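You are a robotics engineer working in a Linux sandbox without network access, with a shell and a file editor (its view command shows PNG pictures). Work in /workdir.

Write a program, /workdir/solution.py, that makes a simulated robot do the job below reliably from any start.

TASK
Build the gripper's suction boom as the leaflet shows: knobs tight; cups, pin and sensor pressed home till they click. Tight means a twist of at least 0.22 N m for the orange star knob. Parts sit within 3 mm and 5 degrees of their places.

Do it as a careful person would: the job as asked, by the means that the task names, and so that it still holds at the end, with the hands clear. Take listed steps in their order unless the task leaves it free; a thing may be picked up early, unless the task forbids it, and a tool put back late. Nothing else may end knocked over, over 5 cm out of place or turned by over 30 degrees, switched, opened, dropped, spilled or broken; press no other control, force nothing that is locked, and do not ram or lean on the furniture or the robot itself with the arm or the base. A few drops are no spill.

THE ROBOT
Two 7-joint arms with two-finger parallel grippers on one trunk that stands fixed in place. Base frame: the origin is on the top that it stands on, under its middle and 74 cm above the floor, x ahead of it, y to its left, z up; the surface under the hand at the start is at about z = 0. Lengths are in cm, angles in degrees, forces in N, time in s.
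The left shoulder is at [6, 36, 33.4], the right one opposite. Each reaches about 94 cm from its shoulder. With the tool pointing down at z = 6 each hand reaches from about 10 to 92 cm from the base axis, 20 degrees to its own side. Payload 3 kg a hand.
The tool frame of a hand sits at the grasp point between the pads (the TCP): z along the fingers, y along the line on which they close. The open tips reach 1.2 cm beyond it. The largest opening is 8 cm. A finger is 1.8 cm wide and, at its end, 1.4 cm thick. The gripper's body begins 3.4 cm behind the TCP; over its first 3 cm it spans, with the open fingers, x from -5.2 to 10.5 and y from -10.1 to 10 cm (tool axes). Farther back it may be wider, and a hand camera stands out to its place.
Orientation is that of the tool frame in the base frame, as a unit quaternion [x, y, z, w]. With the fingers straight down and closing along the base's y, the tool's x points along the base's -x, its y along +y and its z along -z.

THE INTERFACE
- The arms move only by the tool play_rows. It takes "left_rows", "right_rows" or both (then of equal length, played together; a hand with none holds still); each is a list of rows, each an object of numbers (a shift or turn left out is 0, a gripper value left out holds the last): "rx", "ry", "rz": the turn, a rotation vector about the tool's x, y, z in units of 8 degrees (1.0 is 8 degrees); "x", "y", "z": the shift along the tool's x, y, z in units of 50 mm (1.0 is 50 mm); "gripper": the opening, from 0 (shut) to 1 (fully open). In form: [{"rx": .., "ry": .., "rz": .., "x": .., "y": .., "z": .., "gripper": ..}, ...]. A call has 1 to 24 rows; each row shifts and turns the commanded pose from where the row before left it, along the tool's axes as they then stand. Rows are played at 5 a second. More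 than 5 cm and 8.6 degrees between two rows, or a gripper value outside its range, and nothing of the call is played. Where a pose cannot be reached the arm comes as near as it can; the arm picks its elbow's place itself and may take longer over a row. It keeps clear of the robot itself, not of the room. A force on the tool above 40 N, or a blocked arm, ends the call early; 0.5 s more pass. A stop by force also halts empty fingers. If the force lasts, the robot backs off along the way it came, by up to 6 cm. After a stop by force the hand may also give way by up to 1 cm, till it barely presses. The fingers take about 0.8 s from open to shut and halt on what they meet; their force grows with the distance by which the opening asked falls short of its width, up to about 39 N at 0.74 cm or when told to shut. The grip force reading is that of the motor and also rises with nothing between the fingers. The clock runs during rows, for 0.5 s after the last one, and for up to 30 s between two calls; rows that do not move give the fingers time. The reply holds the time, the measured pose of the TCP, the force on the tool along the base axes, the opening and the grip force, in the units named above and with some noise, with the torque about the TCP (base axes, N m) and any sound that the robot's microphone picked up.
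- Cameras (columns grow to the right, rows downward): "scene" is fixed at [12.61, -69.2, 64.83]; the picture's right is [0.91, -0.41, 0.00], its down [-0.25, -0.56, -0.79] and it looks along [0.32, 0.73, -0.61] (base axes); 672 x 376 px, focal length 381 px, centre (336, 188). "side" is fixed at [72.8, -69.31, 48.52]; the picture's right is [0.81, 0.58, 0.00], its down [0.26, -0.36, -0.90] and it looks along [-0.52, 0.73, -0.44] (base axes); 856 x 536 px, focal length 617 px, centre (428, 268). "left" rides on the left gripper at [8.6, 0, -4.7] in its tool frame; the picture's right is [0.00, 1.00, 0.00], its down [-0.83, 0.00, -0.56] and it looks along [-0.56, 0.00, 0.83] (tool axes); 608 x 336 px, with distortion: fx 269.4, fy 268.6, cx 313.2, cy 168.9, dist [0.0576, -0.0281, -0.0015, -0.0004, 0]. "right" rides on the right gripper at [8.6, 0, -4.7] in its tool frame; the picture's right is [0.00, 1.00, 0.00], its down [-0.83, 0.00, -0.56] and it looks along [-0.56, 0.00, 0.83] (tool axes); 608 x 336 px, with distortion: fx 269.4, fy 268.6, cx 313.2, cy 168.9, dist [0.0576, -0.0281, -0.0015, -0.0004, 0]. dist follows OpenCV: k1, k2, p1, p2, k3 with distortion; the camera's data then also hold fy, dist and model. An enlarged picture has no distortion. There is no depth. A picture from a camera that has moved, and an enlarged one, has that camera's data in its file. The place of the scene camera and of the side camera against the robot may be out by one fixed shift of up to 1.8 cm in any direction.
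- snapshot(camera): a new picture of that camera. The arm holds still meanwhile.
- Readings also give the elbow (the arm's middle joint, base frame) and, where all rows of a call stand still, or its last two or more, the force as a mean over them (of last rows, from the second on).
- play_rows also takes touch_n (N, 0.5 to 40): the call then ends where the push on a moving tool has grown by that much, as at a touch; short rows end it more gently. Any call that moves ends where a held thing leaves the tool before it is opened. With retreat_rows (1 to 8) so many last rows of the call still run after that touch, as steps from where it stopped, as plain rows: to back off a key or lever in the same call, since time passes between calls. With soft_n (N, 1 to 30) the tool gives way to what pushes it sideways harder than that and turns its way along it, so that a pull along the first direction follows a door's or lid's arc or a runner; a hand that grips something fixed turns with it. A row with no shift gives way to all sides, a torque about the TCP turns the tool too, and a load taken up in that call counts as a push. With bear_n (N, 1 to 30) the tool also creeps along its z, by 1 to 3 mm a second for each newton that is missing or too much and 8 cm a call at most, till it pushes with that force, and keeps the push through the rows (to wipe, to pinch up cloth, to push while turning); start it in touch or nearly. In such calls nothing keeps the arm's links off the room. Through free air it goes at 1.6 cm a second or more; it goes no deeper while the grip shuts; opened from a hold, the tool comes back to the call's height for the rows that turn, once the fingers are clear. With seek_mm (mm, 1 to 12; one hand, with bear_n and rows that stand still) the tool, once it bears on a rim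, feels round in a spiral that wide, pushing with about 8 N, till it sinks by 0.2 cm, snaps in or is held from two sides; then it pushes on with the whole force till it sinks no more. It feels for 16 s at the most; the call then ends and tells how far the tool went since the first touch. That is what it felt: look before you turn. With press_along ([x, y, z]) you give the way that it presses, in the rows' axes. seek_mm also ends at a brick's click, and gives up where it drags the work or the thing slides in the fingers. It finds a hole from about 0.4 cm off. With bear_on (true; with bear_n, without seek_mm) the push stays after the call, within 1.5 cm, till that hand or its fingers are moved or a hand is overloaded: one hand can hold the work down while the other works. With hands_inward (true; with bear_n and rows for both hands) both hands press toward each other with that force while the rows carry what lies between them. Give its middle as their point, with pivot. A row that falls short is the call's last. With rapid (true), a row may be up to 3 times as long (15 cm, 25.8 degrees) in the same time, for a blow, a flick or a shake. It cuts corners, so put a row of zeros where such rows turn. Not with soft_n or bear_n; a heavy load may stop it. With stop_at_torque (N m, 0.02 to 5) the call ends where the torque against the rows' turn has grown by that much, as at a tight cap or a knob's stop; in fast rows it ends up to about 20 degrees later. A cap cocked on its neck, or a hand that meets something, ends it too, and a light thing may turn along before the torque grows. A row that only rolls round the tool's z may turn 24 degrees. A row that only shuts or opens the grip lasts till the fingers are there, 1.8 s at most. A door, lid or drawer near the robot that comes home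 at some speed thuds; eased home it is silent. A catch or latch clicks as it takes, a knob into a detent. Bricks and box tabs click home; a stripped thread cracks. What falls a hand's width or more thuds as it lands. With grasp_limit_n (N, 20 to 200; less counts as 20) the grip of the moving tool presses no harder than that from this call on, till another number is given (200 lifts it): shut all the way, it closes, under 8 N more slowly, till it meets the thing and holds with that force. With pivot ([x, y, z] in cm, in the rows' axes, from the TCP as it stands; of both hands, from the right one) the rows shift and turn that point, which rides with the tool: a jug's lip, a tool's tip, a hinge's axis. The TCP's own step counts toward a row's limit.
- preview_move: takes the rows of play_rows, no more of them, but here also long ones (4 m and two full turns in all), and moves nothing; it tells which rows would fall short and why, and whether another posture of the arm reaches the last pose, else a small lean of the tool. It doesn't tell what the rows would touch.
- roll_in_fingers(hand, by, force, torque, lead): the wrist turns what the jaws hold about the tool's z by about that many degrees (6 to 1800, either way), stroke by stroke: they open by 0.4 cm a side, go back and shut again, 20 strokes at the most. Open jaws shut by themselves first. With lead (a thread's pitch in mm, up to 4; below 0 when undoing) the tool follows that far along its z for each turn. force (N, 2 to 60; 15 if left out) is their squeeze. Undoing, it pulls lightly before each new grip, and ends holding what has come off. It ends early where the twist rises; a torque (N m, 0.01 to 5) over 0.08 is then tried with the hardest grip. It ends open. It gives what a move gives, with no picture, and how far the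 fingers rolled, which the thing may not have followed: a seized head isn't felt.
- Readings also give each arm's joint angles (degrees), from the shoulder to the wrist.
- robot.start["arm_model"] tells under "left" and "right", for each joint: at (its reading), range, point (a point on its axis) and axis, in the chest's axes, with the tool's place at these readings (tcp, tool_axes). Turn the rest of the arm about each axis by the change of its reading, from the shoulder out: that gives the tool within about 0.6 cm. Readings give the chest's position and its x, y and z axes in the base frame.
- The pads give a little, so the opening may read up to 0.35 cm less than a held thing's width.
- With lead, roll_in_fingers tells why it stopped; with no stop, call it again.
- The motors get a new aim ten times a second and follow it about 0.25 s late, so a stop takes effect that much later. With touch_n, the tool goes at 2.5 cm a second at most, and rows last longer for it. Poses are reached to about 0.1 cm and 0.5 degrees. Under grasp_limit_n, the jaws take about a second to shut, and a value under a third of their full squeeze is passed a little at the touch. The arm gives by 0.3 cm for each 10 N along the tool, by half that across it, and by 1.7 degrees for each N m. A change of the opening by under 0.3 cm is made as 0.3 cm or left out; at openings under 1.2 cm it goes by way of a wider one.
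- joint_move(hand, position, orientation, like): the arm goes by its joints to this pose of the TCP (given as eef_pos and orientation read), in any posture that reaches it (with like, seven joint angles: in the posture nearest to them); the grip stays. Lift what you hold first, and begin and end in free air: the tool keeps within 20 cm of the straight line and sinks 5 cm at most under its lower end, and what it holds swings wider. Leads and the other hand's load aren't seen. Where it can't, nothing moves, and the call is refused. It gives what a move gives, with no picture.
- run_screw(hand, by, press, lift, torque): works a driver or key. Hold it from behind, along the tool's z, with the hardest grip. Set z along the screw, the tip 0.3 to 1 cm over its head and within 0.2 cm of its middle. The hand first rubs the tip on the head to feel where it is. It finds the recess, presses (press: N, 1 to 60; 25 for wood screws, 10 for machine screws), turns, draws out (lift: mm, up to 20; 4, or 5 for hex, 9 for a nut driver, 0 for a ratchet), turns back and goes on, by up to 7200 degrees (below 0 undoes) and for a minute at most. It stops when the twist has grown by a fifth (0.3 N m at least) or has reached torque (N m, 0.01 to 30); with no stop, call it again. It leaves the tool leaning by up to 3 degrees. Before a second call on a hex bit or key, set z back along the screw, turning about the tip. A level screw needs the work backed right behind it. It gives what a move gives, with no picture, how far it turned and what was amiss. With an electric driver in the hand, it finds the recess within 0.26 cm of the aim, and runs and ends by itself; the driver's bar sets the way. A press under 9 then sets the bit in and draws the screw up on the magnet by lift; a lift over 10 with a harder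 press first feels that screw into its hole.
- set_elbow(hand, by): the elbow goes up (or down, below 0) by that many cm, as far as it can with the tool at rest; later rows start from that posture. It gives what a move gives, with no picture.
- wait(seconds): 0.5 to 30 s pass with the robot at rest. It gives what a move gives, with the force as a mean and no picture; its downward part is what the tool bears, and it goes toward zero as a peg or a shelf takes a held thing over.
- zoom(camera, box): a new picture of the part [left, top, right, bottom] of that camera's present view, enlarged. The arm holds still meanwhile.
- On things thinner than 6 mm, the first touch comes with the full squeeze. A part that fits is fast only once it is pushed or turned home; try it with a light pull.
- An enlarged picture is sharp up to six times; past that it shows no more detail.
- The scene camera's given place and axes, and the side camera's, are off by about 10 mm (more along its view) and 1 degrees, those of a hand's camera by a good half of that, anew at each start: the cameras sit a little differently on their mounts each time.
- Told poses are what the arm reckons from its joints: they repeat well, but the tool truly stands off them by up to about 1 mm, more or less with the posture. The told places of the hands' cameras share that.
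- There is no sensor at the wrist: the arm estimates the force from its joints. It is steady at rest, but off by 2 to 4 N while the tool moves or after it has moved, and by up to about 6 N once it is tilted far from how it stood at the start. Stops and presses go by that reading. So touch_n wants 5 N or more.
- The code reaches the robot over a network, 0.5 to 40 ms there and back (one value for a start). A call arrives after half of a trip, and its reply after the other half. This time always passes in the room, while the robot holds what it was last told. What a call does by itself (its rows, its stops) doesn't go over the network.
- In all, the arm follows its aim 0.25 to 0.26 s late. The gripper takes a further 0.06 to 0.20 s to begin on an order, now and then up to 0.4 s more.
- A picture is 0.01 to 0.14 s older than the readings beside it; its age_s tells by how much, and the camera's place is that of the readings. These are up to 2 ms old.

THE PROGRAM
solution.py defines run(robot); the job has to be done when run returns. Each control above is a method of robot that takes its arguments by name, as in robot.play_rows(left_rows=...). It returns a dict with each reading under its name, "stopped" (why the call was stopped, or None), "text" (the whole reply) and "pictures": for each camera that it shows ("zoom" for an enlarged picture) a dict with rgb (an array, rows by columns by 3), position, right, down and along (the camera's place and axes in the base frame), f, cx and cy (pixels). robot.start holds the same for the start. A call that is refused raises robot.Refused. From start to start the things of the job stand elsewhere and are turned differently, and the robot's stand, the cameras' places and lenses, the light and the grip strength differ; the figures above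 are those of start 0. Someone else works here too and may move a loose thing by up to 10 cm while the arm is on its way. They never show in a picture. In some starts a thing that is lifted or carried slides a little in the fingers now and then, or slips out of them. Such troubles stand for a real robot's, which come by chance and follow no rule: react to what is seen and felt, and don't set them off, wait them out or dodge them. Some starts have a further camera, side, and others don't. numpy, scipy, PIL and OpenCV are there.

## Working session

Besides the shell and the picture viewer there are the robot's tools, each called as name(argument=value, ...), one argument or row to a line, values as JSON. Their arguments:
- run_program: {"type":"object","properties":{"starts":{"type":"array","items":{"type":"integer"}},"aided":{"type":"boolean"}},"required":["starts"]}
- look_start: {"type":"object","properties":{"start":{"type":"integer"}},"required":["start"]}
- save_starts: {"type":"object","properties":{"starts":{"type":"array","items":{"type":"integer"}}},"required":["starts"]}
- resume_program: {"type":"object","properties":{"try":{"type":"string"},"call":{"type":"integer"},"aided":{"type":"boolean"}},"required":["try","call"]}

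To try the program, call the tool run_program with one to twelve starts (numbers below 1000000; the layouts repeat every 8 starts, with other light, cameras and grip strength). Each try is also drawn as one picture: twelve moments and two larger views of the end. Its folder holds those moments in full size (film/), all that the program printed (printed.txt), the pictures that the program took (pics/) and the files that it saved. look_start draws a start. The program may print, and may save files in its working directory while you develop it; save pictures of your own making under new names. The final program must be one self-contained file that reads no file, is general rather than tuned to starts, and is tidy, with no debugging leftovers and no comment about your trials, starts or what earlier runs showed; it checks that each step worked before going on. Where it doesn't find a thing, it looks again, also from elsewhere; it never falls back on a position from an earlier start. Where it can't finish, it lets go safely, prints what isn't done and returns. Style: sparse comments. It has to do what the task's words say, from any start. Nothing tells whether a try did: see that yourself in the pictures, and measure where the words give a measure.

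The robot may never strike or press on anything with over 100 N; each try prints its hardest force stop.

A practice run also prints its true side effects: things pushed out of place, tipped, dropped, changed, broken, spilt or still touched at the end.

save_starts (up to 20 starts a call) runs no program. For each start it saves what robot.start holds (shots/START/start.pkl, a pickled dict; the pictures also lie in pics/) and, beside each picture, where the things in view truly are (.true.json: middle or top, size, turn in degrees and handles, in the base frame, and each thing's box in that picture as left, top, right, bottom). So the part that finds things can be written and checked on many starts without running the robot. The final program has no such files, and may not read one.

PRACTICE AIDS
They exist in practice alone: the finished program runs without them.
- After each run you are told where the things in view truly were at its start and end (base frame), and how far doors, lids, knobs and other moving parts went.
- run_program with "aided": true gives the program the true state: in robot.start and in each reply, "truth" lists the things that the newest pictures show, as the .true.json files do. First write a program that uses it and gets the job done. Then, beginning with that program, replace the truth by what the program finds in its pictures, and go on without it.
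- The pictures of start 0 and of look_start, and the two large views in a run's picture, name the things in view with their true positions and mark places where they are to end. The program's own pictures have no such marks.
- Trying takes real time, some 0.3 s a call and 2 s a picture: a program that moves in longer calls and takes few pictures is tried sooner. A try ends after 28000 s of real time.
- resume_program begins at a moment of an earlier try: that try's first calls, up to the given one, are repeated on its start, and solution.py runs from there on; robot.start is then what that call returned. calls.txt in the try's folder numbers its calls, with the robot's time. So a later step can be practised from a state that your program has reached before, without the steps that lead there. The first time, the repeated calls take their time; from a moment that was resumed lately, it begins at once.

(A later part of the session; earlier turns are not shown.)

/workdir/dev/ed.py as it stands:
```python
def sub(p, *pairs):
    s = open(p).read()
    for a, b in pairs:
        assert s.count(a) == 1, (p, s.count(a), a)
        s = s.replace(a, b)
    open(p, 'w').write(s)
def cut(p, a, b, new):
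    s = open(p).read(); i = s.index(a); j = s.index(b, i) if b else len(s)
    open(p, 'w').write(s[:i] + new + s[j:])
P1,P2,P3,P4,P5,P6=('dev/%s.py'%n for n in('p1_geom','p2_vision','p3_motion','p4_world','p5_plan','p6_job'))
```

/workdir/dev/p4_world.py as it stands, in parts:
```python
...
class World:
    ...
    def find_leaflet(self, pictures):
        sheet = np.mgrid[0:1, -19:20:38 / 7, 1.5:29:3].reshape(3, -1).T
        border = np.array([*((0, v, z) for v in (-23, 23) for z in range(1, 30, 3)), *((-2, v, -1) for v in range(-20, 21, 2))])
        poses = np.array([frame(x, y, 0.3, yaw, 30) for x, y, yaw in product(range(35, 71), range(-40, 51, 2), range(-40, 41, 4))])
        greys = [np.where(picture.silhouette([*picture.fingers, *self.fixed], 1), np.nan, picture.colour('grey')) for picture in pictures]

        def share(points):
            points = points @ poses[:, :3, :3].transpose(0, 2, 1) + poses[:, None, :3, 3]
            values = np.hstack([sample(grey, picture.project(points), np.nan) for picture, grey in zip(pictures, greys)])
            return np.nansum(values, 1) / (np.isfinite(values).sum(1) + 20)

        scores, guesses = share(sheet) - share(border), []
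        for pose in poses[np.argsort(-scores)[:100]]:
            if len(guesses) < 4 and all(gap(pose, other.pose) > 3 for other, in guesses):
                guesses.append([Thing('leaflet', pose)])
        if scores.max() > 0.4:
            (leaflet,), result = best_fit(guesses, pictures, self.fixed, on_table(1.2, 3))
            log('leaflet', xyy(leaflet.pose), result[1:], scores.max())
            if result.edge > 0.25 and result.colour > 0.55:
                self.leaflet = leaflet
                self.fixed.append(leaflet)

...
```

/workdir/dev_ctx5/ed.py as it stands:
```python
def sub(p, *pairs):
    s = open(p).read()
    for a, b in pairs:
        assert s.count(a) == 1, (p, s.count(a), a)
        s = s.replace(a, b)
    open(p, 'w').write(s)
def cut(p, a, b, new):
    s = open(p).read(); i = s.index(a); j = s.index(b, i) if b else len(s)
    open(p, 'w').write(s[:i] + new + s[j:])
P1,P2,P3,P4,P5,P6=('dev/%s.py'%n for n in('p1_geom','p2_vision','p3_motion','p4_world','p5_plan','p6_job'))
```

```bash
cd /workdir; cat dev/p5_plan.py
```

```text
# ---------------------------------------------------------------- planning

# A part is gripped at (u, 0, z) of its frame, where it has that width, with the hand turned by spin and tilted about
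# the closing line. A skew lets the closing jaws swing the part round; stroke is the turn of one grip on a knob.
Grasp = namedtuple('Grasp', 'u z width spin tilt skew stroke cost use roll', defaults=(0,))
Plan = namedtuple('Plan', 'cost hand part grasp way seat')
NO_PLAN = Plan(math.inf, *[None] * 5)
ROUND = {'spring': (2.4, 1.95), 'cup': (2.5, 4.1), 'sensor': (5.9, 1.8), 'pin': (7.2, 1.4)}
HOVER = {'arm': 5.0, 'block': 5.0, 'knob': 3.0, 'spring': 5.8, 'cup': 2.6, 'sensor': 3.0, 'pin': 3.0}
APPROACH = 6.0
DETOUR = 1.0


@lru_cache(None)
def grasps(kind):
    """The grips on a part: those fit to mount it, those that only carry it, and fingertips that drag it."""
    result, spins = [], range(0, 360, 15)
    for tilt in (0, -12, 12, -24, 24, -35, 35, -45):
        if kind == 'block':
            result += [Grasp(u, 3.2 if abs(u) < 3 else 2.9, 3.6, spin, tilt, skew, 0, abs(u) / 8 + abs(skew) / 20, 'mount')
                       for u in np.linspace(-5.2, 5.2, 13).round(1) for spin in (0, 180) for skew in range(-48, 49, 8)
                       if abs(u) + abs(skew) / 19 < 5.3]
            result += [Grasp(u, 3.0, 0, spin, tilt, 0, 0, 3 + abs(u) / 4, 'drag', roll)
                       for u in (0, -1.9, 1.9) for spin in spins for roll in (0, -14, 14) if -30 < tilt <= 0]
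        elif kind == 'knob':
            ways = [(2.8, 0, 0.5, 'carry'), (2.3, 0, 0, 'carry')]
            ways += [(2.3, stroke, cost + abs(tilt) / 10, 'mount') for stroke, cost in ((180, 0), (120, 0.4), (60, 1.4))
                     if abs(tilt) < 30]
            result += [Grasp(0, z, {0: 2.97, 10: 3.18, 20: 3.32}[abs(off)], spin + off, tilt, 0, stroke, cost + abs(off) / 15, use)
                       for spin in spins[::4] for off in (0, -10, 10, -20, 20) for z, stroke, cost, use in ways]
        elif kind == 'arm':
            result += [Grasp(5, 5.0, 1.2, spin, tilt, 0, 0, 0, 'carry' if spin else 'mount') for spin in spins]
        else:
            result += [Grasp(0, *ROUND[kind], spin, tilt, 0, 0, 0, 'mount') for spin in spins]
    return result


@lru_cache(None)
def held_at(grasp):
    pose = frame(grasp.u, 0, grasp.z, grasp.spin, -grasp.tilt) @ twist([0, 0, 0, grasp.roll, 0, 0]) @ DOWN
    low_x, low_y = np.sign(pose[2, :2].round(3))
    return pose @ frame(0.9 * low_x, 1.4 * low_y, -1.2) if grasp.use == 'drag' else pose


def swung(pose, grasp, share=1.0):
    """The part's pose once the jaws have swung it by that share of the skew."""
    return pose @ frame(grasp.u, yaw=share * grasp.skew) @ frame(-grasp.u) if grasp.skew else pose


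def pick_pose(pose, grasp):
    return swung(pose, grasp) @ held_at(grasp)


def wide(kind, grasp, picking=False):
    """The opening with which the fingers go round the part."""
    skew = math.radians(abs(grasp.skew)) * picking
    width = (grasp.width + 2 * math.sin(skew)) / math.cos(skew)
    return width if grasp.use == 'drag' else min(FULL_OPENING, width + {'cup': 2.2, 'knob': 1.2}.get(kind, 1.4))


def crowding(spare):
    return math.inf if spare < 0 else 2.5 * max(0.0, 0.8 - spare) + 15 * max(0.0, 0.2 - spare)


@lru_cache(None)
def alone(kind):
    return Obstacles([Thing(kind, frame(z=50))])


@lru_cache(None)
def slips_on(kind, grasp, way):
    """Whether the open hand, coming from that direction in the part's frame, keeps clear of the part itself."""
    poses = [shifted(pick_pose(frame(z=50), grasp), *np.multiply(way, d)) for d in (0, 1, 2, 4, 6)]
    return alone(kind).room(poses, wide(kind, grasp, True)) > -0.15


def pick_cost(hand, part, grasp, around):
    """The cost of taking the part with this grasp, and the direction in which the hand comes and goes."""
    pose, opening = pick_pose(part.pose, grasp), wide(part.kind, grasp, True)
    cost = crowding(around.room([pose], opening))
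    if cost == math.inf:
        return cost, None
    seated = part.points()[:, 2].min() > 0.3
    least = min(0.3, around.spare(part.pieces, [part.pose], False)) - 0.1
    if grasp.skew and around.spare(part.pieces, [swung(part.pose, grasp, k / 4) for k in range(1, 5)], False) < least:
        return math.inf, None
    for extra, way in enumerate([np.array([0, 0, 1.0])] + [-pose[:3, 2]] * (lean(pose) > 5 and not seated)):
        motions = [frame(*way * d) for d in (0.7, 1.5, 2.5, 4, APPROACH)]
        motions = np.array(motions + [shifted(motions[-1], z=z) for z in (3, 6)])
        total = max(cost, crowding(around.room(motions @ pose, opening)))
        if total < math.inf and (seated or around.spare(part.pieces, motions @ swung(part.pose, grasp), False) >= least):
            if grasp.use == 'drag' or slips_on(part.kind, grasp, tuple(np.round(way @ part.pose[:3, :3], 1))):
                return total + 0.3 * extra + hand.strain(motions[4] @ pose) / 2, way
    return math.inf, None


def place_poses(kind, grasp, seat, mounting):
    pose = seat @ held_at(grasp)
    poses = [shifted(pose, z=z) for z in (HOVER[kind] if mounting else 3.0, 1.5, 0)]
    return poses + [seat @ frame(yaw=-yaw) @ held_at(grasp) for yaw in range(15, grasp.stroke * mounting + 1, 15)]


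def place_cost(hand, kind, grasp, seat, around):
    """The cost of mounting a part on the seat with this grasp, and the seat turned as suits the hand best."""
    options = []
    for turn in (0,) if SYMMETRY.get(kind) == 360 else range(0, 360, 15):
        turned = seat @ frame(yaw=turn)
        poses = place_poses(kind, grasp, turned, True)
        options.append((max(hand.strain(pose) for pose in poses), turned, poses))
    best = (math.inf, seat)
    for strain, turned, poses in sorted(options, key=lambda option: option[0]):
        if strain >= best[0]:
            break
        cost = strain + 0.4 * crowding(around.room(poses, wide(kind, grasp)) + 0.1)
        if cost < best[0]:
            best = (cost, turned)
    return best


def plans(hands, part, around, placing, choice):
    """Ways to take the part and set it down, the cheapest first; placing(hand, grasp) rates the latter."""
    options = []
    for grasp in choice:
        pose = pick_pose(part.pose, grasp)
        if pose[2, 2] < -0.6:
            options += [(hand.strain(pose) + lean(pose) / 30 + grasp.cost, hand, grasp, None) for hand in hands]
    queue = [(option[0], k, *option[1:]) for k, option in enumerate(options)]
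    heapq.heapify(queue)
    while queue and queue[0][0] < math.inf:
        cost, k, hand, grasp, plan = heapq.heappop(queue)
        if plan:
            yield plan
            continue
        extra, way = pick_cost(hand, part, grasp, around)
        if extra < math.inf:
            alike = grasp._replace(skew=0, cost=0, spin=grasp.spin * (SYMMETRY.get(part.kind) == 360))
            more, seat = placing(hand, alike)
            if more < math.inf:
                plan = Plan(cost + extra + more, hand, part, grasp, way, seat @ frame(yaw=alike.spin - grasp.spin))
                heapq.heappush(queue, (plan.cost, k, hand, grasp, plan))


class Planner:
    """Plans how a part gets onto a seat: at once, or by way of a better spot on the table."""

    def __init__(self, hands, world, part, seat, later=None):
        self.hands, self.boom, self.part = hands, world.boom, part
        self.around = world.around(part)
        self.later = later or self.around
        self.final = [grasp for grasp in grasps(part.kind) if grasp.use == 'mount']
        self.mounting = lru_cache(None)(lambda hand, grasp: place_cost(hand, part.kind, grasp, seat, self.later))

    def direct(self, hands):
        return plans(hands, self.part, self.later, self.mounting, self.final)

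    def onward(self, pose, detour=math.inf):
        """The cost of getting the part from the pose to the seat, with a further detour at that cost if need be."""
        def placing(hand, grasp):
            cost, seat = self.mounting(hand, grasp)
            return min(cost, detour), seat

        square = [grasp for grasp in self.final if not grasp.skew]
        return DETOUR + next(plans(self.hands, self.part.at(pose), self.later, placing, square), NO_PLAN).cost

    @cached_property
    def spots(self):
        """Free places on the table, and the cost of getting there and on to the seat."""
        part = self.part
        grid = carried(self.boom.pose, np.mgrid[-18:21:2, -34:41:2, 0:1].reshape(3, -1).T)
        things = list({*self.around.things, *self.later.things})
        free = distance(things, grid[:, None] + np.outer((1, 4, 7, 10), (0, 0, 1)), 14.0).min(1)
        free -= 1 + np.abs(part.at(frame()).points()[:, :2]).max()
        away = np.linalg.norm(grid - part.pose[:3, 3], axis=1)
        costs = np.where((free > 1.5) & (away > 2), away / 20 + 0.4 * np.maximum(0, 5 - free), math.inf)
        chosen, result = [], []
        for k in np.argsort(costs):
            if costs[k] < math.inf and len(chosen) < 8 and all(math.dist(grid[k], spot) > 6 for spot in chosen):
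                chosen.append(grid[k])
                for turn in range(0, 360, 30):
                    if turn == 0 or SYMMETRY.get(part.kind) == 360:
                        onward = self.onward(frame(*grid[k], turn))
                    result.append((costs[k] + onward, frame(*grid[k], turn)))
        return sorted(result, key=lambda spot: spot[0])

    @cached_property
    def slides(self):
        """Poses to which the part can be dragged, and the cost of getting there and on to the seat."""
        part, result = self.part, []
        least = min(0.4, self.around.spare(part.pieces, [part.pose], False)) - 0.1
        for length, heading in product((1.5, 3, 4.5, 6, 8), range(0, 360, 20)):
            goal = part.pose @ frame(*carried(frame(yaw=heading), (length, 0, 0)))
            if self.around.spare(part.pieces, between(part.pose, goal, 0.7), False) >= least:
                result.append((length / 8 + self.onward(goal, 5.0), goal))
        return sorted(result, key=lambda spot: spot[0])

    def placing(self, hand, grasp):
        best = (math.inf, None)
        for cost, goal in self.slides if grasp.use == 'drag' else self.spots:
            if cost >= best[0]:
                break
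            if grasp.use == 'drag':
                poses = [pose @ held_at(grasp) for pose in (*between(self.part.pose, goal, 1.5), shifted(goal, z=3))]
            else:
                poses = place_poses(self.part.kind, grasp, goal, False)
            cost += max(map(hand.strain, poses))
            if cost < best[0]:
                cost += crowding(self.around.room(poses, wide(self.part.kind, grasp)))
            if cost < best[0]:
                best = (cost, goal)
        return best

    def indirect(self, hands):
        return plans(hands, self.part, self.around, lru_cache(None)(self.placing), grasps(self.part.kind))


def route(hand, goal, around, opening):
    """Poses by which the hand and its load get to the goal clear of the things, low down if that can be; or None."""
    start, load = hand.aim, hand.load
    rng = np.random.default_rng(0)

    def spare(poses):
        least = around.room(poses, opening)
        return min(least, around.spare(load.pieces, np.array(poses) @ inverse(start) @ load.pose)) if load else least

    floors = [(end, min(spare([end]), 0.3) - 0.1) for end in (start, goal)]

    def margin(pose):
        return min(1.2, *(floor + 0.25 * max(math.dist(pose[:2, 3], end[:2, 3]), np.linalg.norm(turn_between(pose, end)) / 8)
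                          for end, floor in floors))

    def clear(a, b):
        poses = through([a, *hand.arc(a, b)], 1.5)
        chunks = [poses[first:first + 2] for first in range(0, len(poses), 2)]
        return (max(map(hand.strain, poses[:-1]), default=0) < math.inf
                and all(spare(some) >= min(map(margin, some)) for some in chunks[::2] + chunks[1::2]))

    def stations(end, scatter):
        """Poses near one end through which the way may lead, with their costs."""
        for lift in (0, 3, 6, 10, 15, 22):
            for _ in range(8 if scatter else 1):
                change = scatter * rng.normal(size=6) * rng.integers(2, size=6)
                place = hand.polar(end) + change * (4, 7, 0, 25, 10, 10)
                place[2] = max(start[2, 3], goal[2, 3]) + lift
                while place[0] < 40 and hand.strain(hand.from_polar(*place)) > 2 and (scatter or lift):
                    place[0] += 2
                station = hand.from_polar(*place)
                if hand.strain(station) < math.inf and clear(*((end, station) if end is start else (station, end))):
                    if not scatter or end is goal or hand.reaches(hand.arc(start, station)):
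                        yield lift + np.abs(change).sum() + hand.strain(station), station

    def ways():
        yield [start, goal]
        for scatter in (0, 1, 2):
            pairs = product(list(stations(start, scatter)), list(stations(goal, scatter)))
            for (_, a), (_, b) in sorted(pairs, key=lambda pair: pair[0][0] + pair[1][0])[:150]:
                yield [start, a, b, goal]

    previews = 0
    for way in ways():
        if clear(*way[len(way) // 2 - 1:][:2]):
            poses = [pose for a, b in zip(way, way[1:]) if not np.allclose(a, b, atol=0.01) for pose in hand.arc(a, b)] or [goal]
            if hand.reaches(poses):
                return poses
            previews += 1
            if previews > 25:
                break
    log('NO ROUTE', previews, dump((hand.side, start, goal, load, around.things, opening)))
    return None
```

```bash
cd /workdir; sed -n 1,260p dev/p6_job.py
```

```text
# ---------------------------------------------------------------- the job

# Height above its seat at which a part is clear of what takes it, and at which it is due to stop.
ENTRY = {'arm': (2.0, 0.0), 'block': (2.0, 0.0), 'knob': (0.8, 0.65), 'spring': (4.3, 0.0), 'cup': (0.9, 0.1),
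         'sensor': (1.1, 0.1), 'pin': (1.1, 0.1)}
# A knob goes down by FEED for each degree, and has about THREAD degrees to go.
FEED, THREAD = 0.125 / 360, 1900
SURVEY = ((28, 42, -34), (42, 42, -25), (44, 8, -20), (28, 8, -34))
# Views of the boom for the calibration: distance, turn of the hand against its heading, and its tilt.
SIGHTS = ((30, 0, -34), (18, 0, -34), (22, 0, -5), (20, -60, -20), (26, -110, -34), (18, -150, -15), (20, 70, -25))
# The leaflet's steps: a part, its stud counted from the orange end, and its place on the boom or on that stud's saddle.
Step = namedtuple('Step', 'kind stud place')
STEPS = [*(Step('arm', n, (0, STUDS[n - 1], 5.2, 180 * (n == 3))) for n in (1, 3, 4)), Step('block', 2, (0, STUDS[1], 5.2)),
         *(Step('knob', n, (0, 0, 3)) for n in (1, 2, 3, 4)), *(Step('spring', n, (5, 0, 3)) for n in (1, 3, 4)),
         *(Step('cup', n, (5, 0, 6.4)) for n in (1, 3, 4)), Step('sensor', 2, (5, 0, 1.9)), Step('pin', 2, (-5, 0, 1.9))]
SADDLES = {step.stud: step for step in STEPS[:4]}


class Job:
    def __init__(self, robot):
        self.hands = [Hand(robot, 'left'), Hand(robot, 'right')]
        self.world = World(self.hands)
        self.busy = list(self.hands)
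        self.mounted, self.measured, self.failed = {}, None, []

    # moving about

    def travel(self, hand, goal, opening=None):
        self.clear_for(hand)
        self.move(hand, goal, opening)

    def move(self, hand, goal, opening=None):
        hand.raise_elbow()
        poses = route(hand, goal, self.world.around(), max(opening or 0, hand.opening))
        if poses is None:
            raise Trouble(f'no free way for the {hand.side} hand')
        self.drive(hand, poses, step=3.0 if hand.load else 4.0, opening=opening, rest=2)

    def drive(self, hand, poses, **options):
        start = hand.aim
        try:
            hand.go(poses, **options)
        finally:
            if hand.load:
                hand.load.pose = hand.aim @ inverse(start) @ hand.load.pose

    def clear_for(self, hand):
        for other in self.busy:
            if other is not hand:
                self.park(other)
        self.busy = [hand]

    def park(self, hand):
        self.move(hand, hand.from_polar(30, 0, 62))

    def look_down(self, hand, point, near=None):
        """Brings the camera over the point."""
        self.clear_for(hand)
        near = hand.aim if near is None else near
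        options = []
        for span in (21, 27, 34):
            for tilt in (-48, -34, -20, -5, 10):
                for yaw in range(0, 360, 15):
                    pose = hand.viewing(point, span, yaw, tilt)
                    turn = abs(hand.polar(pose)[3] - hand.polar(near)[3])
                    options.append((hand.strain(pose) + (span - 21) / 6 + abs(tilt + 34) / 10 + turn / 100, pose))
        tries, around = 0, self.world.around()
        for cost, pose in sorted(options, key=lambda option: option[0]):
            if cost < math.inf and tries < 8 and around.room([pose], hand.opening) > 1.2:
                tries += 1
                try:
                    return self.travel(hand, pose)
                except Trouble:
                    continue
        raise Trouble(f'the {hand.side} hand finds no place to look from')

    # finding things

    def overview(self, shift=0.0):
        pictures = []
        for hand in self.hands:
            for x, y, tilt in SURVEY:
                self.travel(hand, hand.viewing((x + shift, (y + 2 * shift) * hand.outward, 0), 44, 5 * shift, tilt), FULL_OPENING)
                pictures.append(hand.picture())
        return pictures

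    def calibrate(self, hand, pictures):
        boom = self.world.boom
        pictures = [picture for picture in pictures if picture.hand is hand]
        calibrate(hand, pictures, boom)
        middle = carried(boom.pose, (0, 0, 7))
        heading = hand.polar(frame(*middle) @ DOWN)[1]
        for span, turn, tilt in SIGHTS:
            try:
                self.travel(hand, hand.viewing(middle, span, heading + turn * hand.outward, tilt))
            except Trouble:
                continue
            pictures.append(hand.picture([Thing('boom', boom.pose, (box(-2, 2, -9, 9, 7, 7),))]))
        matched = calibrate(hand, pictures, boom)
        log('CAL', hand.side, matched, (inverse(hand.told_mount) @ hand.mount)[:3, 3], turn_between(hand.told_mount, hand.mount), xyy(boom.pose))
        if matched < 25:
            raise Trouble(f'the {hand.side} camera could not be calibrated')

    def survey(self):
        world, pictures = self.world, []
        for shift in (0, -4, 4):
            pictures += self.overview(shift)
            if not world.boom:
                world.find_boom(pictures)
            if world.boom and not world.leaflet:
                world.find_leaflet(pictures)
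            if world.leaflet:
                break
        else:
            raise Trouble('the boom or the leaflet was not found')
        for hand in reversed(self.hands):
            self.calibrate(hand, pictures)
        world.find_rack(pictures)
        world.find_loose(pictures)
        world.fixed += [Thing('strip', shifted(cup.pose, z=-0.8)) for cup in world.loose if cup.kind == 'cup']
        self.search()

    def missing(self):
        return [kind for kind, count in COUNTS.items() if self.world.count(kind) < count]

    def search(self):
        """Looks over the table until every part is accounted for."""
        for shift in (0, -4, 4):
            if not self.missing():
                return
            pictures = self.overview(shift)
            if not self.world.rack:
                self.world.find_rack(pictures)
            for picture in pictures:
                self.world.forget_gone(picture)
            self.world.find_loose(pictures)

    def examine(self, hand, thing, near=None):
        """Measures the thing's pose from above."""
        world = self.world
        self.look_down(hand, carried(thing.pose, (thing.pieces[0].u, 0, thing.pieces[0].z1)), near)
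        if thing in world.loose:
            known = len(world.loose)
            picture = hand.picture()
            world.forget_gone(picture)
            if len(world.loose) < known:
                world.find_loose([picture], [kind for kind in self.missing() if kind in COLOURS])
                if thing not in world.loose or self.missing():
                    raise Trouble('something has been moved')
        picture = hand.picture([thing])
        guesses = variants(thing) if thing in world.loose else [[thing.at(thing.pose)]]
        (found,), result = best_fit(guesses, [picture], world.things(thing), on_table(0.4, 6 * (thing.kind in SYMMETRY)))
        log('EXAMINE', thing.kind, xyy(thing.pose), '->', xyy(found.pose), np.round(result[1:], 2))
        check_truth(found, picture)
        if result.edge < 0.15 or result.colour < 0.45:
            (world.loose if thing in world.loose else world.fitted).remove(thing)
            raise Trouble(f'the {thing.kind} is not where it was')
        thing.pose = found.pose
        return picture

    def host(self, step):
        return self.world.boom if step in SADDLES.values() else self.mounted[SADDLES[step.stud]]

    def seat(self, step):
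        return self.host(step).pose @ frame(*step.place)

    def measure(self, hand, step):
        """Measures the step's seat with the hand that is to work there."""
        host = self.host(step)
        if self.measured == (hand, step):
            return
        if host is self.world.boom:
            self.look_down(hand, carried(self.seat(step), (0, 0, 1.8)))
            v = step.place[1]
            picture = hand.picture([Thing('boom', host.pose, (box(-2, 2, v - 6, v + 6, 7, 7),))])
            result = fit([host], [picture], self.world.things(host), on_table(0.1, 0))
            log('BOOM', xyy(host.pose), result.motion[:3, 3], np.round(result[1:], 2))
            if result.edge > 0.2:
                move([host], result.motion)
        else:
            self.examine(hand, host)
        self.measured = (hand, step)

    # choosing what to do

    def first_reachable(self, offers):
        """The first of the plans that the arm can follow and that is unlike those that failed."""
        def fresh(plan):
            pose = pick_pose(plan.part.pose, plan.grasp)
            return not any(hand is plan.hand and gap(pose, other) < 1 and np.linalg.norm(turn_between(pose, other)) < 20
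                           for hand, other in self.failed)

        for plan in islice(filter(fresh, offers), 60):
            hand, grasp = plan.hand, plan.grasp
            self.clear_for(hand)
            pose = pick_pose(plan.part.pose, grasp)
            above = shifted(pose, *plan.way * APPROACH)
            if grasp.use == 'drag':
                rest = [pose @ held_at(grasp) for pose in (*between(plan.part.pose, plan.seat, 3), shifted(plan.seat, z=APPROACH))]
            else:
                down = place_poses(plan.part.kind, grasp, plan.seat, plan.seat[2, 3] > 1)
                rest = [above, *hand.arc(above, down[0])[::-2][::-1], *down[2:]]
            if hand.reaches([*hand.arc(hand.aim, above)[::-2][::-1], pose, *rest]):
                return plan
        self.failed.clear()
        raise Trouble('no hand can get at the part')

    def offers(self, parts, seat, detours):
        """Plans for any of the parts, the cheapest first; each detour that was made makes another one dearer."""
        planners = [Planner(self.hands, self.world, part, seat) for part in parts]

        def merged(method):
            return heapq.merge(*(islice(method(planner, self.hands), 40) for planner in planners), key=lambda plan: plan.cost)

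        direct = list(merged(Planner.direct))
        easy = [plan for plan in direct if plan.cost < 4.5 + 2 * detours][:20]
        yield from easy
        yield from heapq.merge(direct[len(easy):], merged(Planner.indirect),
                               key=lambda plan: plan.cost + 3 * detours * (plan.grasp.use == 'drag'))

    # handling parts

    def approach(self, plan, replan):
        """Measures the part, plans anew, and brings the open hand close to it."""
        hand, part, world = plan.hand, plan.part, self.world
        above = self.examine(hand, part, pick_pose(part.pose, plan.grasp))
        plan = self.first_reachable(replan())
        log('PLAN', part.kind, hand.side, 'mount' if plan.seat[2, 3] > 1 else 'stage', round(plan.cost, 2), plan.grasp, plan.way, xyy(plan.seat))
        self.failed.append((hand, pick_pose(part.pose, plan.grasp)))
        self.travel(hand, shifted(pick_pose(part.pose, plan.grasp), *plan.way * APPROACH), wide(part.kind, plan.grasp, True))
        close = hand.picture([part])
        last = fit([part], [close], world.things(part), on_table(0.15, 2 * (part.kind in SYMMETRY)))
        log('LAST', last.motion[:2, 3] + (last.motion[:2, :2] - np.eye(2)) @ part.pose[:2, 3], np.round(last[1:], 2))
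        check_truth(part.at(last.motion @ part.pose), close)
        if last.length > 3 and (last.edge < 0.13 or last.colour < 0.45):
            raise Trouble(f'the {part.kind} has been moved')
        move([part], fit([part], [above, close], world.things(part), on_table(0.1, 1 * (part.kind in SYMMETRY))).motion)
        hand.go([shifted(pick_pose(part.pose, plan.grasp), *plan.way * APPROACH)], rest=0)
        return plan

    def drag(self, plan):
        hand, part, tips = plan.hand, plan.part, held_at(plan.grasp)
        if not hand.feel(shifted(part.pose @ tips, z=0.25), 0.4, 8):
            hand.play([hand.aim] * 10, rest=0, bear_n=9, bear_on=True)
            hand.aim = part.pose @ tips
            hand.play(between(hand.aim, plan.seat @ tips, 0.15), bear_n=9, bear_on=True)
            hand.aim = hand.pose
            part.pose = pose_of(np.r_[(hand.aim @ inverse(tips))[:2, 3], 0], part.pose[:3, :3])
        hand.go([shifted(hand.aim, z=APPROACH)], step=1.0)
        self.examine(hand, part)

    def take(self, plan):
        hand, part = plan.hand, plan.part
        start = hand.aim
        blocked = hand.feel(pick_pose(part.pose, plan.grasp), 0.5, 8)
        if not blocked:
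            hand.play([hand.aim], rest=1)
            hand.grip(0, grasp_limit_n=200)
        if blocked or abs(hand.opening - plan.grasp.width) > 0.4:
```

```bash
cd /workdir; sed -n 261,500p dev/p6_job.py; cat dev/dbg.py; cat dev/x4.py; cat dev/t14.py; cat dev/t_common.py
```

```text
            hand.grip(wide(part.kind, plan.grasp, True))
            hand.go([start], step=1.0)
            raise Trouble(f'the {part.kind} was not gripped')
        self.world.loose.remove(part)
        hand.load, hand.origin = part, plan._replace(seat=swung(part.pose, plan.grasp))
        part.pose = hand.aim @ inverse(hand.pose) @ hand.origin.seat
        self.drive(hand, [shifted(hand.aim, *plan.way * 1.5)], step=0.3, rest=0)
        self.drive(hand, [shifted(hand.aim, *plan.way * (APPROACH - 1.5))], step=1.5)

    def check_hold(self, plan, least=0.3):
        """Measures how the part sits in the fingers now; a seeming slide below least is put down to noise."""
        hand, part, grasp = plan.hand, plan.part, plan.grasp
        if hand.opening < grasp.width - 0.5:
            raise Trouble(f'the {part.kind} has slipped out of the fingers')
        seen = part.at(hand.pose @ inverse(hand.aim) @ part.pose)
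        picture = hand.picture([seen], 1.5)
        seen = part.at(picture.tool @ inverse(hand.aim) @ part.pose)
        pivot = picture.tool @ DOWN @ frame(pitch=grasp.tilt)
        spin = 2 if part.kind == 'arm' else 0.3 * (part.kind in SYMMETRY)
        result, *slides = (fit([seen], [picture], self.world.things(), (0.2 * k, 0.04, 0.25 * k, 0.3 * k, 3 * k, spin), pivot, 14, 300)
                           for k in (0, 1, 2, 4))
        slid = max(slides, key=lambda slide: slide.edge + 0.3 * slide.colour)
        moved = np.linalg.norm(carried(slid.motion, seen.points()) - carried(result.motion, seen.points()), axis=1).max()
        check_truth(seen, picture)
        for r in (result, slid):
            change = inverse(pivot) @ r.motion @ pivot
            log('HOLD', part.kind, change[:3, 3], turn_between(np.eye(4), change), np.round(r[1:], 2), round(moved, 2))
            check_truth(seen.at(r.motion @ seen.pose), picture)
        if moved > least and slid.edge > 1.2 * result.edge:
            log('SLID')
            result = slid
        if result.edge > 0.15:
            part.pose = hand.aim @ inverse(picture.tool) @ result.motion @ seen.pose

    def tool_for(self, hand, seat, height):
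        """The tool pose that puts the load that high over the seat."""
        return shifted(seat, z=height) @ inverse(hand.load.pose) @ hand.aim

    def lower(self, hand, seat, height, step):
        """Lowers the load until it meets something, and gives its height over the seat."""
        hold = inverse(hand.aim) @ hand.load.pose
        hand.feel(self.tool_for(hand, seat, height), step)
        hand.load.pose = hand.aim @ hold
        return (hand.pose @ hold)[2, 3] - seat[2, 3]

    def let_go(self, plan, way=(0, 0, 1)):
        hand, part = plan.hand, plan.part
        hand.grip(wide(part.kind, plan.grasp))
        hand.load, part.pose = None, plan.seat
        hand.go([shifted(hand.aim, *np.multiply(way, 5))], step=1.2)

    def set_down(self, plan, way=(0, 0, 1)):
        hand = plan.hand
        self.travel(hand, self.tool_for(hand, shifted(plan.seat, *np.multiply(way, 3)), 0))
        self.check_hold(plan)
        self.drive(hand, [self.tool_for(hand, shifted(plan.seat, *np.multiply(way, 0.8)), 0)], step=1.0)
        self.lower(hand, plan.seat, 0.05, 0.06)
        self.world.loose.append(plan.part)
        self.let_go(plan, way)

    def insert(self, plan, fasten=None):
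        """Brings the part down to where it stops on its seat, and where fasten(hand) then succeeds."""
        hand, kind, seat = plan.hand, plan.part.kind, plan.seat
        clear, stop = ENTRY[kind]
        self.travel(hand, self.tool_for(hand, seat, HOVER[kind]))
        for attempt in range(9):
            if attempt % 3 == 0:
                self.drive(hand, [self.tool_for(hand, seat, HOVER[kind])], step=1.0, rest=2)
                self.check_hold(plan, 0.1 if attempt else 0.3)
            angle = 2.4 * attempt
            aim = shifted(seat, *np.array([math.cos(angle), math.sin(angle)]) * 0.08 * math.sqrt(attempt))
            self.drive(hand, [self.tool_for(hand, aim, clear + 0.6)], step=0.8)
            hand.sounds.clear()
            height = self.lower(hand, aim, stop - 0.7, 0.1)
            log('HEIGHT', kind, attempt, round(height, 2))
            hold = inverse(hand.aim) @ hand.load.pose
            if height < stop + 0.4 and (not fasten or fasten(hand)):
                return
            hand.load.pose = hand.aim @ hold
            self.drive(hand, [shifted(hand.aim, z=clear + 0.6 - height)], step=0.3, rest=0)
        raise Trouble(f'the {kind} does not go onto its seat')

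    @staticmethod
    def press_home(hand):
        """Pushes harder and harder until the part clicks, and eases off."""
        start = hand.aim
        for depth in np.arange(0.3, 2.8, 0.3):
            if 'snap' in hand.sounds or not hand.play(between(hand.aim, shifted(start, z=-depth), 0.1), rest=0):
                break
        hand.play(between(hand.aim, shifted(hand.pose, z=-0.1), 0.3))
        return hand.sounds[-1:] == ['snap']

    @staticmethod
    def thread_holds(hand):
        """Tries the knob with a light pull."""
        start, height = hand.aim, hand.pose[2, 3]
        hand.play(between(start, shifted(start, z=0.33), 0.11), rest=2)
        risen = hand.pose[2, 3] - height
        log('PULL', round(risen, 2))
        hand.play([start])
        return risen < 0.1

    def screw_down(self, plan):
        """Turns the knob stroke by stroke until it twists the jaws apart."""
        hand, grasp = plan.hand, plan.grasp
        axis = frame(*hand.load.pose[:3, 3])
        hold = inverse(axis) @ hand.aim
        hand.load = None

        def swing(start, end, depth, lead):
            yaws = np.linspace(start, end, math.ceil(abs(end - start) / 8) + 1)[1:]
            if not hand.play([axis @ frame(z=-FEED * (depth + lead * yaw), yaw=-yaw) @ hold for yaw in yaws], rest=0):
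                raise Trouble('the hand was stopped at the knob')

        turned, stroke = 0, grasp.stroke - grasp.spin % 60
        while turned < THREAD + 800:
            if turned:
                hand.grip(wide('knob', grasp))
                swing(stroke, 0, turned, 0)
                stroke = grasp.stroke
            hand.grip(0, grasp_limit_n=24)
            snug = hand.opening
            if snug < 2.6:
                raise Trouble('the knob has come off its stud')
            late = turned + stroke > THREAD - 400
            marks = np.linspace(0, stroke, math.ceil(stroke / 30) + 1 if late else 2)
            for start, end in zip(marks, marks[1:]):
                swing(start, end, turned, 1)
                if late and hand.opening > snug + 0.15:
                    log('TIGHT', turned + end, hand.opening - snug)
                    return
            turned += stroke
        raise Trouble('the knob did not come tight')

    def confirm(self, plan):
        """Looks whether the part has stayed on its seat."""
        part = plan.part
        picture = plan.hand.picture([part])
        result = fit([part], [picture], self.world.things(part), (0.15, 0.15, 0.15, 0, 0, 20 * (part.kind == 'knob')))
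        log('CONFIRM', part.kind, carried(result.motion, part.middle()) - part.middle(), np.round(result[1:], 2))
        check_truth(part, picture)

    def mount(self, plan):
        kind = plan.part.kind
        self.take(plan)
        self.insert(plan, {'knob': self.thread_holds, **dict.fromkeys(('cup', 'sensor', 'pin'), self.press_home)}.get(kind))
        try:
            if kind == 'knob':
                self.screw_down(plan)
        finally:
            self.let_go(plan)
        self.world.fitted.append(plan.part)
        self.confirm(plan)

    def relocate(self, plan):
        if plan.grasp.use == 'drag':
            self.drag(plan)
        else:
            self.take(plan)
            self.set_down(plan)

    def unload(self):
        """Puts what a hand still holds back where it was taken from."""
        for hand in self.hands:
            if hand.load and hand.opening < hand.origin.grasp.width - 0.5:
                hand.load = None
            if hand.load and hand.origin.seat[2, 3] > 0.3:
                self.insert(hand.origin)
                self.world.loose.append(hand.load)
                self.let_go(hand.origin)
            if hand.load:
                self.set_down(hand.origin, hand.origin.way)

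    def make_room(self):
        """Moves those knobs and springs aside that the arms and the block would shut in."""
        world = self.world
        coming = [Thing(step.kind, self.seat(step)) for step in SADDLES.values()]
        coming += [Thing('knob', shifted(host.pose, z=3)) for host in coming]
        for part in 2 * [thing for thing in world.loose if thing.kind in ('knob', 'spring')]:
            def planner():
                later = [thing for thing in world.things(part) if thing.kind not in ('arm', 'block')] + coming
                return Planner(self.hands, world, part, shifted(coming[1].pose, z=6), Obstacles([*later, world.fence]))

            try:
                if part in world.loose and next(planner().direct(self.hands), NO_PLAN).cost > 4:
                    plan = self.first_reachable(planner().indirect(self.hands))
                    self.relocate(self.approach(plan, lambda: planner().indirect([plan.hand])))
            except Trouble as trouble:
                log('TROUBLE', trouble)
                self.unload()

    def work_on(self, step, detours):
        """Mounts a part for the step, or else gets one into a better place; tells which it did."""
        self.search()
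        parts = [thing for thing in self.world.loose if thing.kind == step.kind]
        plan = self.first_reachable(self.offers(parts, self.seat(step), detours))

        def planner():
            return Planner(self.hands, self.world, plan.part, self.seat(step))

        if plan.seat[2, 3] < 1:
            self.relocate(self.approach(plan, lambda: planner().indirect([plan.hand])))
            return False
        self.measure(plan.hand, step)
        self.mount(self.approach(plan, lambda: planner().direct([plan.hand])))
        self.mounted[step] = plan.part
        return True

    def open_steps(self):
        return [step for step in STEPS if self.mounted.get(step) not in self.world.fitted]

    def build(self):
        self.survey()
        self.make_room()
        attempts, detours = Counter(), Counter()
        while self.open_steps():
            step = self.open_steps()[0]
            attempts[step] += 1
            try:
                detours[step] += not self.work_on(step, detours[step])
                self.failed.clear()
            except Trouble as trouble:
                log('TROUBLE', trouble)
                if attempts[step] > 9:
                    raise
                self.measured = None
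                self.unload()
            if attempts[step] > 12:
                raise Trouble(f'the {step.kind} could not be brought to stud {step.stud}')

    def finish(self):
        self.unload()
        for hand in self.hands:
            self.park(hand)

# ---- dev only
import pickle, time, traceback
np.set_printoptions(precision=2, suppress=True, linewidth=200)
LOG = open('log.txt', 'w')
class Spy:
    def __init__(s, robot):
        s.r = robot; s.start = robot.start; s.Refused = robot.Refused; s.n = 0; s.clock = 0; s.truth = None
    def __getattr__(s, name):
        def f(**k):
            try:
                r = getattr(s.r, name)(**k)
            except s.r.Refused as e:
                s.n += 1
                log('REFUSED', name, e); raise
            s.n += 1
            s.clock = r.get('clock', s.clock)
            if 'truth' in r and name in ('zoom', 'snapshot'):
                T = r['truth']; s.truth = T['things'] if isinstance(T, dict) else T
            if name == 'preview_move':
                if 'fall short' in r['text']: log('  preview', ' '.join(r['text'].split())[:170])
            elif 'left_eef_pos' in r:
                h = 'left' if 'left_rows' in k or k.get('hand') == 'left' else 'right'
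                extra = {a: v for a, v in r.items() if not a.startswith(('left_', 'right_', 'chest', 'left joints', 'right joints', 'stopped', 'stops so', 'head pan')) and a not in ('text', 'truth', 'pictures', 'clock')}
                R = Rotation.from_quat(r[h + '_orientation']).as_matrix()
                log('  ', h[0], len(k.get(h + '_rows', [])), {a: v for a, v in k.items() if 'rows' not in a} or '', r[h + '_eef_pos'], 'yaw %.0f lean %.0f' % (np.degrees(np.arctan2(-R[0, 1], R[1, 1])), np.degrees(np.arccos(min(1, -R[2, 2])))), 'F', r[h + '_wrist_force'], 'Tz', r[h + '_torque'][2], 'op', r[h + '_opening'], r[h + '_grip_force'], 'E', np.round(r[h + '_elbow']).astype(int), 'sw %.0f' % swivel(h, r),
                    (r['stopped'] or '').replace('the force on the tool changed by as much as was asked', 'TOUCH').split('; the comm')[0][:200], extra or '')
            return r
        return f
SPY = []
def swivel(h, r):
    S = np.array([6, 36 if h == 'left' else -36, 33.4]); u = np.array(r[h + '_eef_pos']) - 20.7 * Rotation.from_quat(r[h + '_orientation']).as_matrix()[:, 2] - S
    u /= np.linalg.norm(u); side = np.cross((0, 0, 1), u); side /= np.linalg.norm(side); e = r[h + '_elbow'] - S
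    return np.degrees(np.arctan2(e @ side, e @ np.cross(u, side)))
def log(*a):
    print('%d %.0f' % (SPY[0].n, SPY[0].clock) if SPY else '', *a, file=LOG, flush=True)
def dump(x):
    def plain(v):
        if isinstance(v, Thing): return ('T', v.kind, v.pose, [tuple(q) for q in v.pieces])
        return [plain(w) for w in v] if isinstance(v, (list, tuple)) else v
    name = 'd%04d.pkl' % SPY[0].n
    pickle.dump(plain(x), open(name, 'wb')); return name
def xyy(T):
    return np.r_[T[:3, 3], np.degrees(np.arctan2(T[1, 0], T[0, 0])), np.degrees(np.arccos(np.clip(T[2, 2], -1, 1)))]
_picture = Hand.picture
def picture(self, *a, **k):
    p = _picture(self, *a, **k)
    ok, png = cv2.imencode('.png', p.rgb[:, :, ::-1])
    p.name = 'p%04d' % SPY[0].n
    p.truth = SPY[0].truth
    pickle.dump(dict(png=png, f=p.f, cx=p.centre[0], cy=p.centre[1], side=self.side, tool=p.tool, opening=self.opening, mount=self.mount, told=self.told_mount, truth=SPY[0].truth, load=None if self.load is None else (self.load.kind, self.load.pose)), open(p.name + '.pkl', 'wb'))
    log('PIC', p.name, self.side, 'f %.0f' % p.f)
    return p
Hand.picture = picture
KN = {'black cup arm': 'arm', 'yellow stem spring': 'spring', 'red locator block': 'block', 'blue bellows cup': 'cup', 'tall locating pin': 'pin', 'orange-tipped sensor': 'sensor', 'orange star knob': 'knob'}
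MID = {'arm': (2.3, 0, 3.65), 'block': (0, 0, 1.5), 'knob': (0, 0, 1.2), 'spring': (0, 0, 1.65), 'cup': (0, 0, 2.05), 'pin': (0, 0, 5.05), 'sensor': (0, 0, 4.05)}
def check_truth(thing, picture):
    T = [t for t in getattr(picture, 'truth', None) or [] if KN.get(t['name']) == thing.kind]
    if T:
        m = carried(thing.pose, MID[thing.kind])
        t = min(T, key=lambda t: np.linalg.norm(m - t['centre']))
        sy = SYMMETRY.get(thing.kind)
        log('    truth err', m - t['centre'], 'yaw %.1f' % ((xyy(thing.pose)[3] - t['yaw'] - 90 - 30 * (sy == 60) + sy / 2) % sy - sy / 2) if sy else '', 'tilt', t['tilt'], 'vs %.1f' % xyy(thing.pose)[4])
def run(robot):
    robot = Spy(robot); SPY.append(robot)
    t0 = time.process_time()
    job = Job(robot)
    try:
        job.build(); job.finish()
        log('DONE', time.process_time() - t0); print('done')
    except Exception as e:
        log(traceback.format_exc()); print('failed:', repr(e))

def _search(self):
    if self.missing() and getattr(self, 'seen', None) != (self.missing(), len(self.world.loose) + len(self.world.fitted)):
        pictures = self.overview(0)
        self.world.loose = [t for t in self.world.loose if t.kind in ('pin', 'sensor')]
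        self.world.find_loose(pictures)
        for t in {t['name'] + str(t['centre']): t for p in pictures for t in p.truth or []}.values():
            if t['tilt'] > 8:
                log('FALLEN', t)
                hand = self.hands[t['centre'][1] < 0]
                for near in (None, 1):
                    try:
                        self.look_down(hand, t['centre'], near and hand.aim @ frame(yaw=120)); hand.picture([Thing('', frame(*t['centre']), (rod(5, 5, 0, 0.1),))])
                    except Trouble: pass
                self.world.fixed.append(Thing('junk', frame(*t['centre'][:2]), (rod(max(t['size']) / 2, max(t['size']) / 2, 0, round(t['foot_top_z'][1])),)))
        self.seen = (self.missing(), len(self.world.loose) + len(self.world.fitted))
def _build(self):
    self.survey()
    Job.search = _search
    self.make_room()
    for step in STEPS:
        detours = 0
        if step not in SADDLES.values() and SADDLES[step.stud] not in self.mounted: continue
        for attempt in range(6):
            try:
                if self.work_on(step, detours):
                    log('STEP OK', step); self.failed.clear(); break
                detours += 1
            except Trouble as trouble:
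                log('TROUBLE', trouble); self.measured = None; self.unload()
        else:
            print('skipped', step[:2])
Job.build = _build
exec(open('dev/t_common.py').read())
REF=json.load(open('tmp/leaf.json'))
class Hd:
    def __init__(s,y): s.shoulder=[6,y,33]; s.pose=frame()
VERB[0]=0
for run in sys.argv[1:]:
  for d in sorted(glob.glob(f'runs/{run}*')):
    fs=sorted(glob.glob(d+'/p0*.pkl'))[:8]
    if len(fs)<8: continue
    pics=[load(f) for f in fs]
    for p in pics: p.hand.mount=p.d['told']
    W=World([Hd(36),Hd(-36)]); W.find_boom(pics); t=time.process_time(); VERB[0]=1; print(d[5:],REF[int(d.split('start')[1])%8],end=' '); W.find_leaflet(pics); VERB[0]=0; print('   %.1fs'%(time.process_time()-t))
import sys,pickle,glob,json,time
exec(open('dev/p1_geom.py').read()); exec(open('dev/p2_vision.py').read())
sys.path.insert(0,'dev')
from mont import mont
np.set_printoptions(precision=3,suppress=True,linewidth=170)
CAM_AX = np.array([[0, 1., 0], [-0.8266, 0, -0.5627], [-0.5627, 0, 0.8266]]).T
U,_,V=np.linalg.svd(CAM_AX); MOUNT=pose_of([8.58,0,-4.72],U@V)
class H:
    def __init__(s,m): s.mount=m
X=np.load('tmp/D0.npy'); H0={'left':H(MOUNT@twist(X[:6])),'right':H(MOUNT@twist(X[6:12]))}
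def old(f,hand=None):
    p=pickle.load(open(f,'rb')); h=p['hand']
    C=np.c_[p['right'],p['down'],p['along']]; U,_,V=np.linalg.svd(C); C=U@V
    return Picture(p,hand or H0[h],pose_of(p['last'][h+'_eef_pos'],C@MOUNT[:3,:3].T),p['last'][h+'_opening'])
def draw(pic,things,others=(),z=2,col=(255,0,255),im=None):
    if im is None: im=cv2.resize((255*(pic.rgb[:,:,::-1]/255.)**.75).astype(np.uint8),None,fx=z,fy=z,interpolation=cv2.INTER_CUBIC)
    for th in things:
        t=Template(pic,[th],[o for o in [*things,*others] if o is not th])
        for u in pic.project(t.edges): cv2.circle(im,tuple(int(x) for x in ((u+.5)*z-.5)*16),20,col,-1,cv2.LINE_AA,4)
    return im
def xyy(T): return np.r_[T[:3,3],np.degrees(np.arctan2(T[1,0],T[0,0]))]
def load(f,hand=None):
    d=pickle.load(open(f,'rb')); d['rgb']=cv2.imdecode(d['png'],1)[:,:,::-1].copy()
    p=Picture(d,hand or H(d['mount']),d['tool'],d['opening']); p.d=d; p.name=f; p.truth=d['truth']; return p
def bgr(p): return p.rgb[:,:,::-1].copy()
exec(open('dev/p3_motion.py').read()); exec(open('dev/p4_world.py').read())
VERB=[1]
def log(*a):
    if VERB[0]: print(*a)
KN={'black cup arm':'arm','yellow stem spring':'spring','red locator block':'block','blue bellows cup':'cup','tall locating pin':'pin','orange-tipped sensor':'sensor','orange star knob':'knob'}
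def true_things(pics):
    T={}
    for p in pics:
        for t in p.truth:
            k=KN.get(t['name'])
            if not k: continue
            x,y,_=t['centre']; yaw=t['yaw']+90
            P=frame(x,y,t['foot_top_z'][0],yaw+(30 if k=='knob' else 0))@frame(-2.3 if k=='arm' else 0)
            T[(k,round(x),round(y))]=Thing(k,P)
    return list(T.values())
```

```bash
cd /workdir; export OMP_NUM_THREADS=1 OPENBLAS_NUM_THREADS=1; python - <<'E'
exec(open('dev/ed.py').read())
sub(P4,("range(-40, 51, 2), range(-40, 41, 4))","range(-40, 51, 3), range(-40, 41, 4))"))
E
cat tmp/leaf.json; python dev/t14.py 026 022 2>&1 | tail -40
```

```text
[[53.7,-1,0.3],[45.6,21,3.2],[50.7,-2.9,8.6],[51.7,15.3,0.9],[50.9,11.3,11.7],[52.3,0.1,-1.5],[51.5,-5.9,0],[55.1,14.6,-2.5]]
026_start0 [53.7, -1, 0.3] leaflet [53.693 -0.742  0.3    0.339] (0.5871417639365962, 0.9725114110380167, 190.84) 0.8425001882104313
   2.7s
026_start10 [50.7, -2.9, 8.6] leaflet [50.832 -2.735  0.3    8.695] (0.5331300512024256, 0.9619034645764251, 227.76) 0.8451209278130595
   3.1s
026_start4 [50.9, 11.3, 11.7] leaflet [51.133 11.388  0.3   11.726] (0.4681508601914607, 0.9501324409593915, 231.92000000000002) 0.8024013505724837
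   2.8s
026_start5 [52.3, 0.1, -1.5] leaflet [51.663  0.408  0.3   -1.438] (0.5944738643071086, 0.9719875382701146, 201.76) 0.8020975383002188
   2.7s
026_start6 [51.5, -5.9, 0] leaflet [51.106 -5.543  0.3   -0.072] (0.6108531764119255, 0.9428806853841761, 203.84) 0.7933563856936765
   2.9s
026_start7 [55.1, 14.6, -2.5] leaflet [55.382 14.811  0.3   -1.501] (0.3665900363089287, 0.9682973046281023, 227.76) 0.787499467732607
   2.7s
022_start0 [53.7, -1, 0.3] leaflet [53.623 -0.703  0.3    0.188] (0.5910203254417233, 0.9718794199111669, 191.36) 0.848483341815425
   2.9s
022_start1 [45.6, 21, 3.2] leaflet [45.437 21.253  0.3    3.141] (0.5314753469658563, 0.9615017230292241, 261.04) 0.8494397972921316
   3.6s
022_start11 [51.7, 15.3, 0.9] leaflet [50.981 15.17   0.3    1.788] (0.40563466553949606, 0.9156894307850785, 246.48000000000002) 0.7841190169578691
   3.1s
022_start2 [50.7, -2.9, 8.6] leaflet [51.758 -2.774  0.3    7.711] (0.3586644580148022, 0.9593404640569612, 196.04) 0.8144547031612198
   2.8s
022_start4 [50.9, 11.3, 11.7] leaflet [51.103 11.428  0.3   11.572] (0.463901122321997, 0.9472166770242254, 231.92000000000002) 0.8071548185048736
   3.2s
022_start7 [55.1, 14.6, -2.5] leaflet [55.372 14.785  0.3   -1.487] (0.3624575639096914, 0.9668304055318202, 228.28) 0.780319270328686
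   2.8s
```

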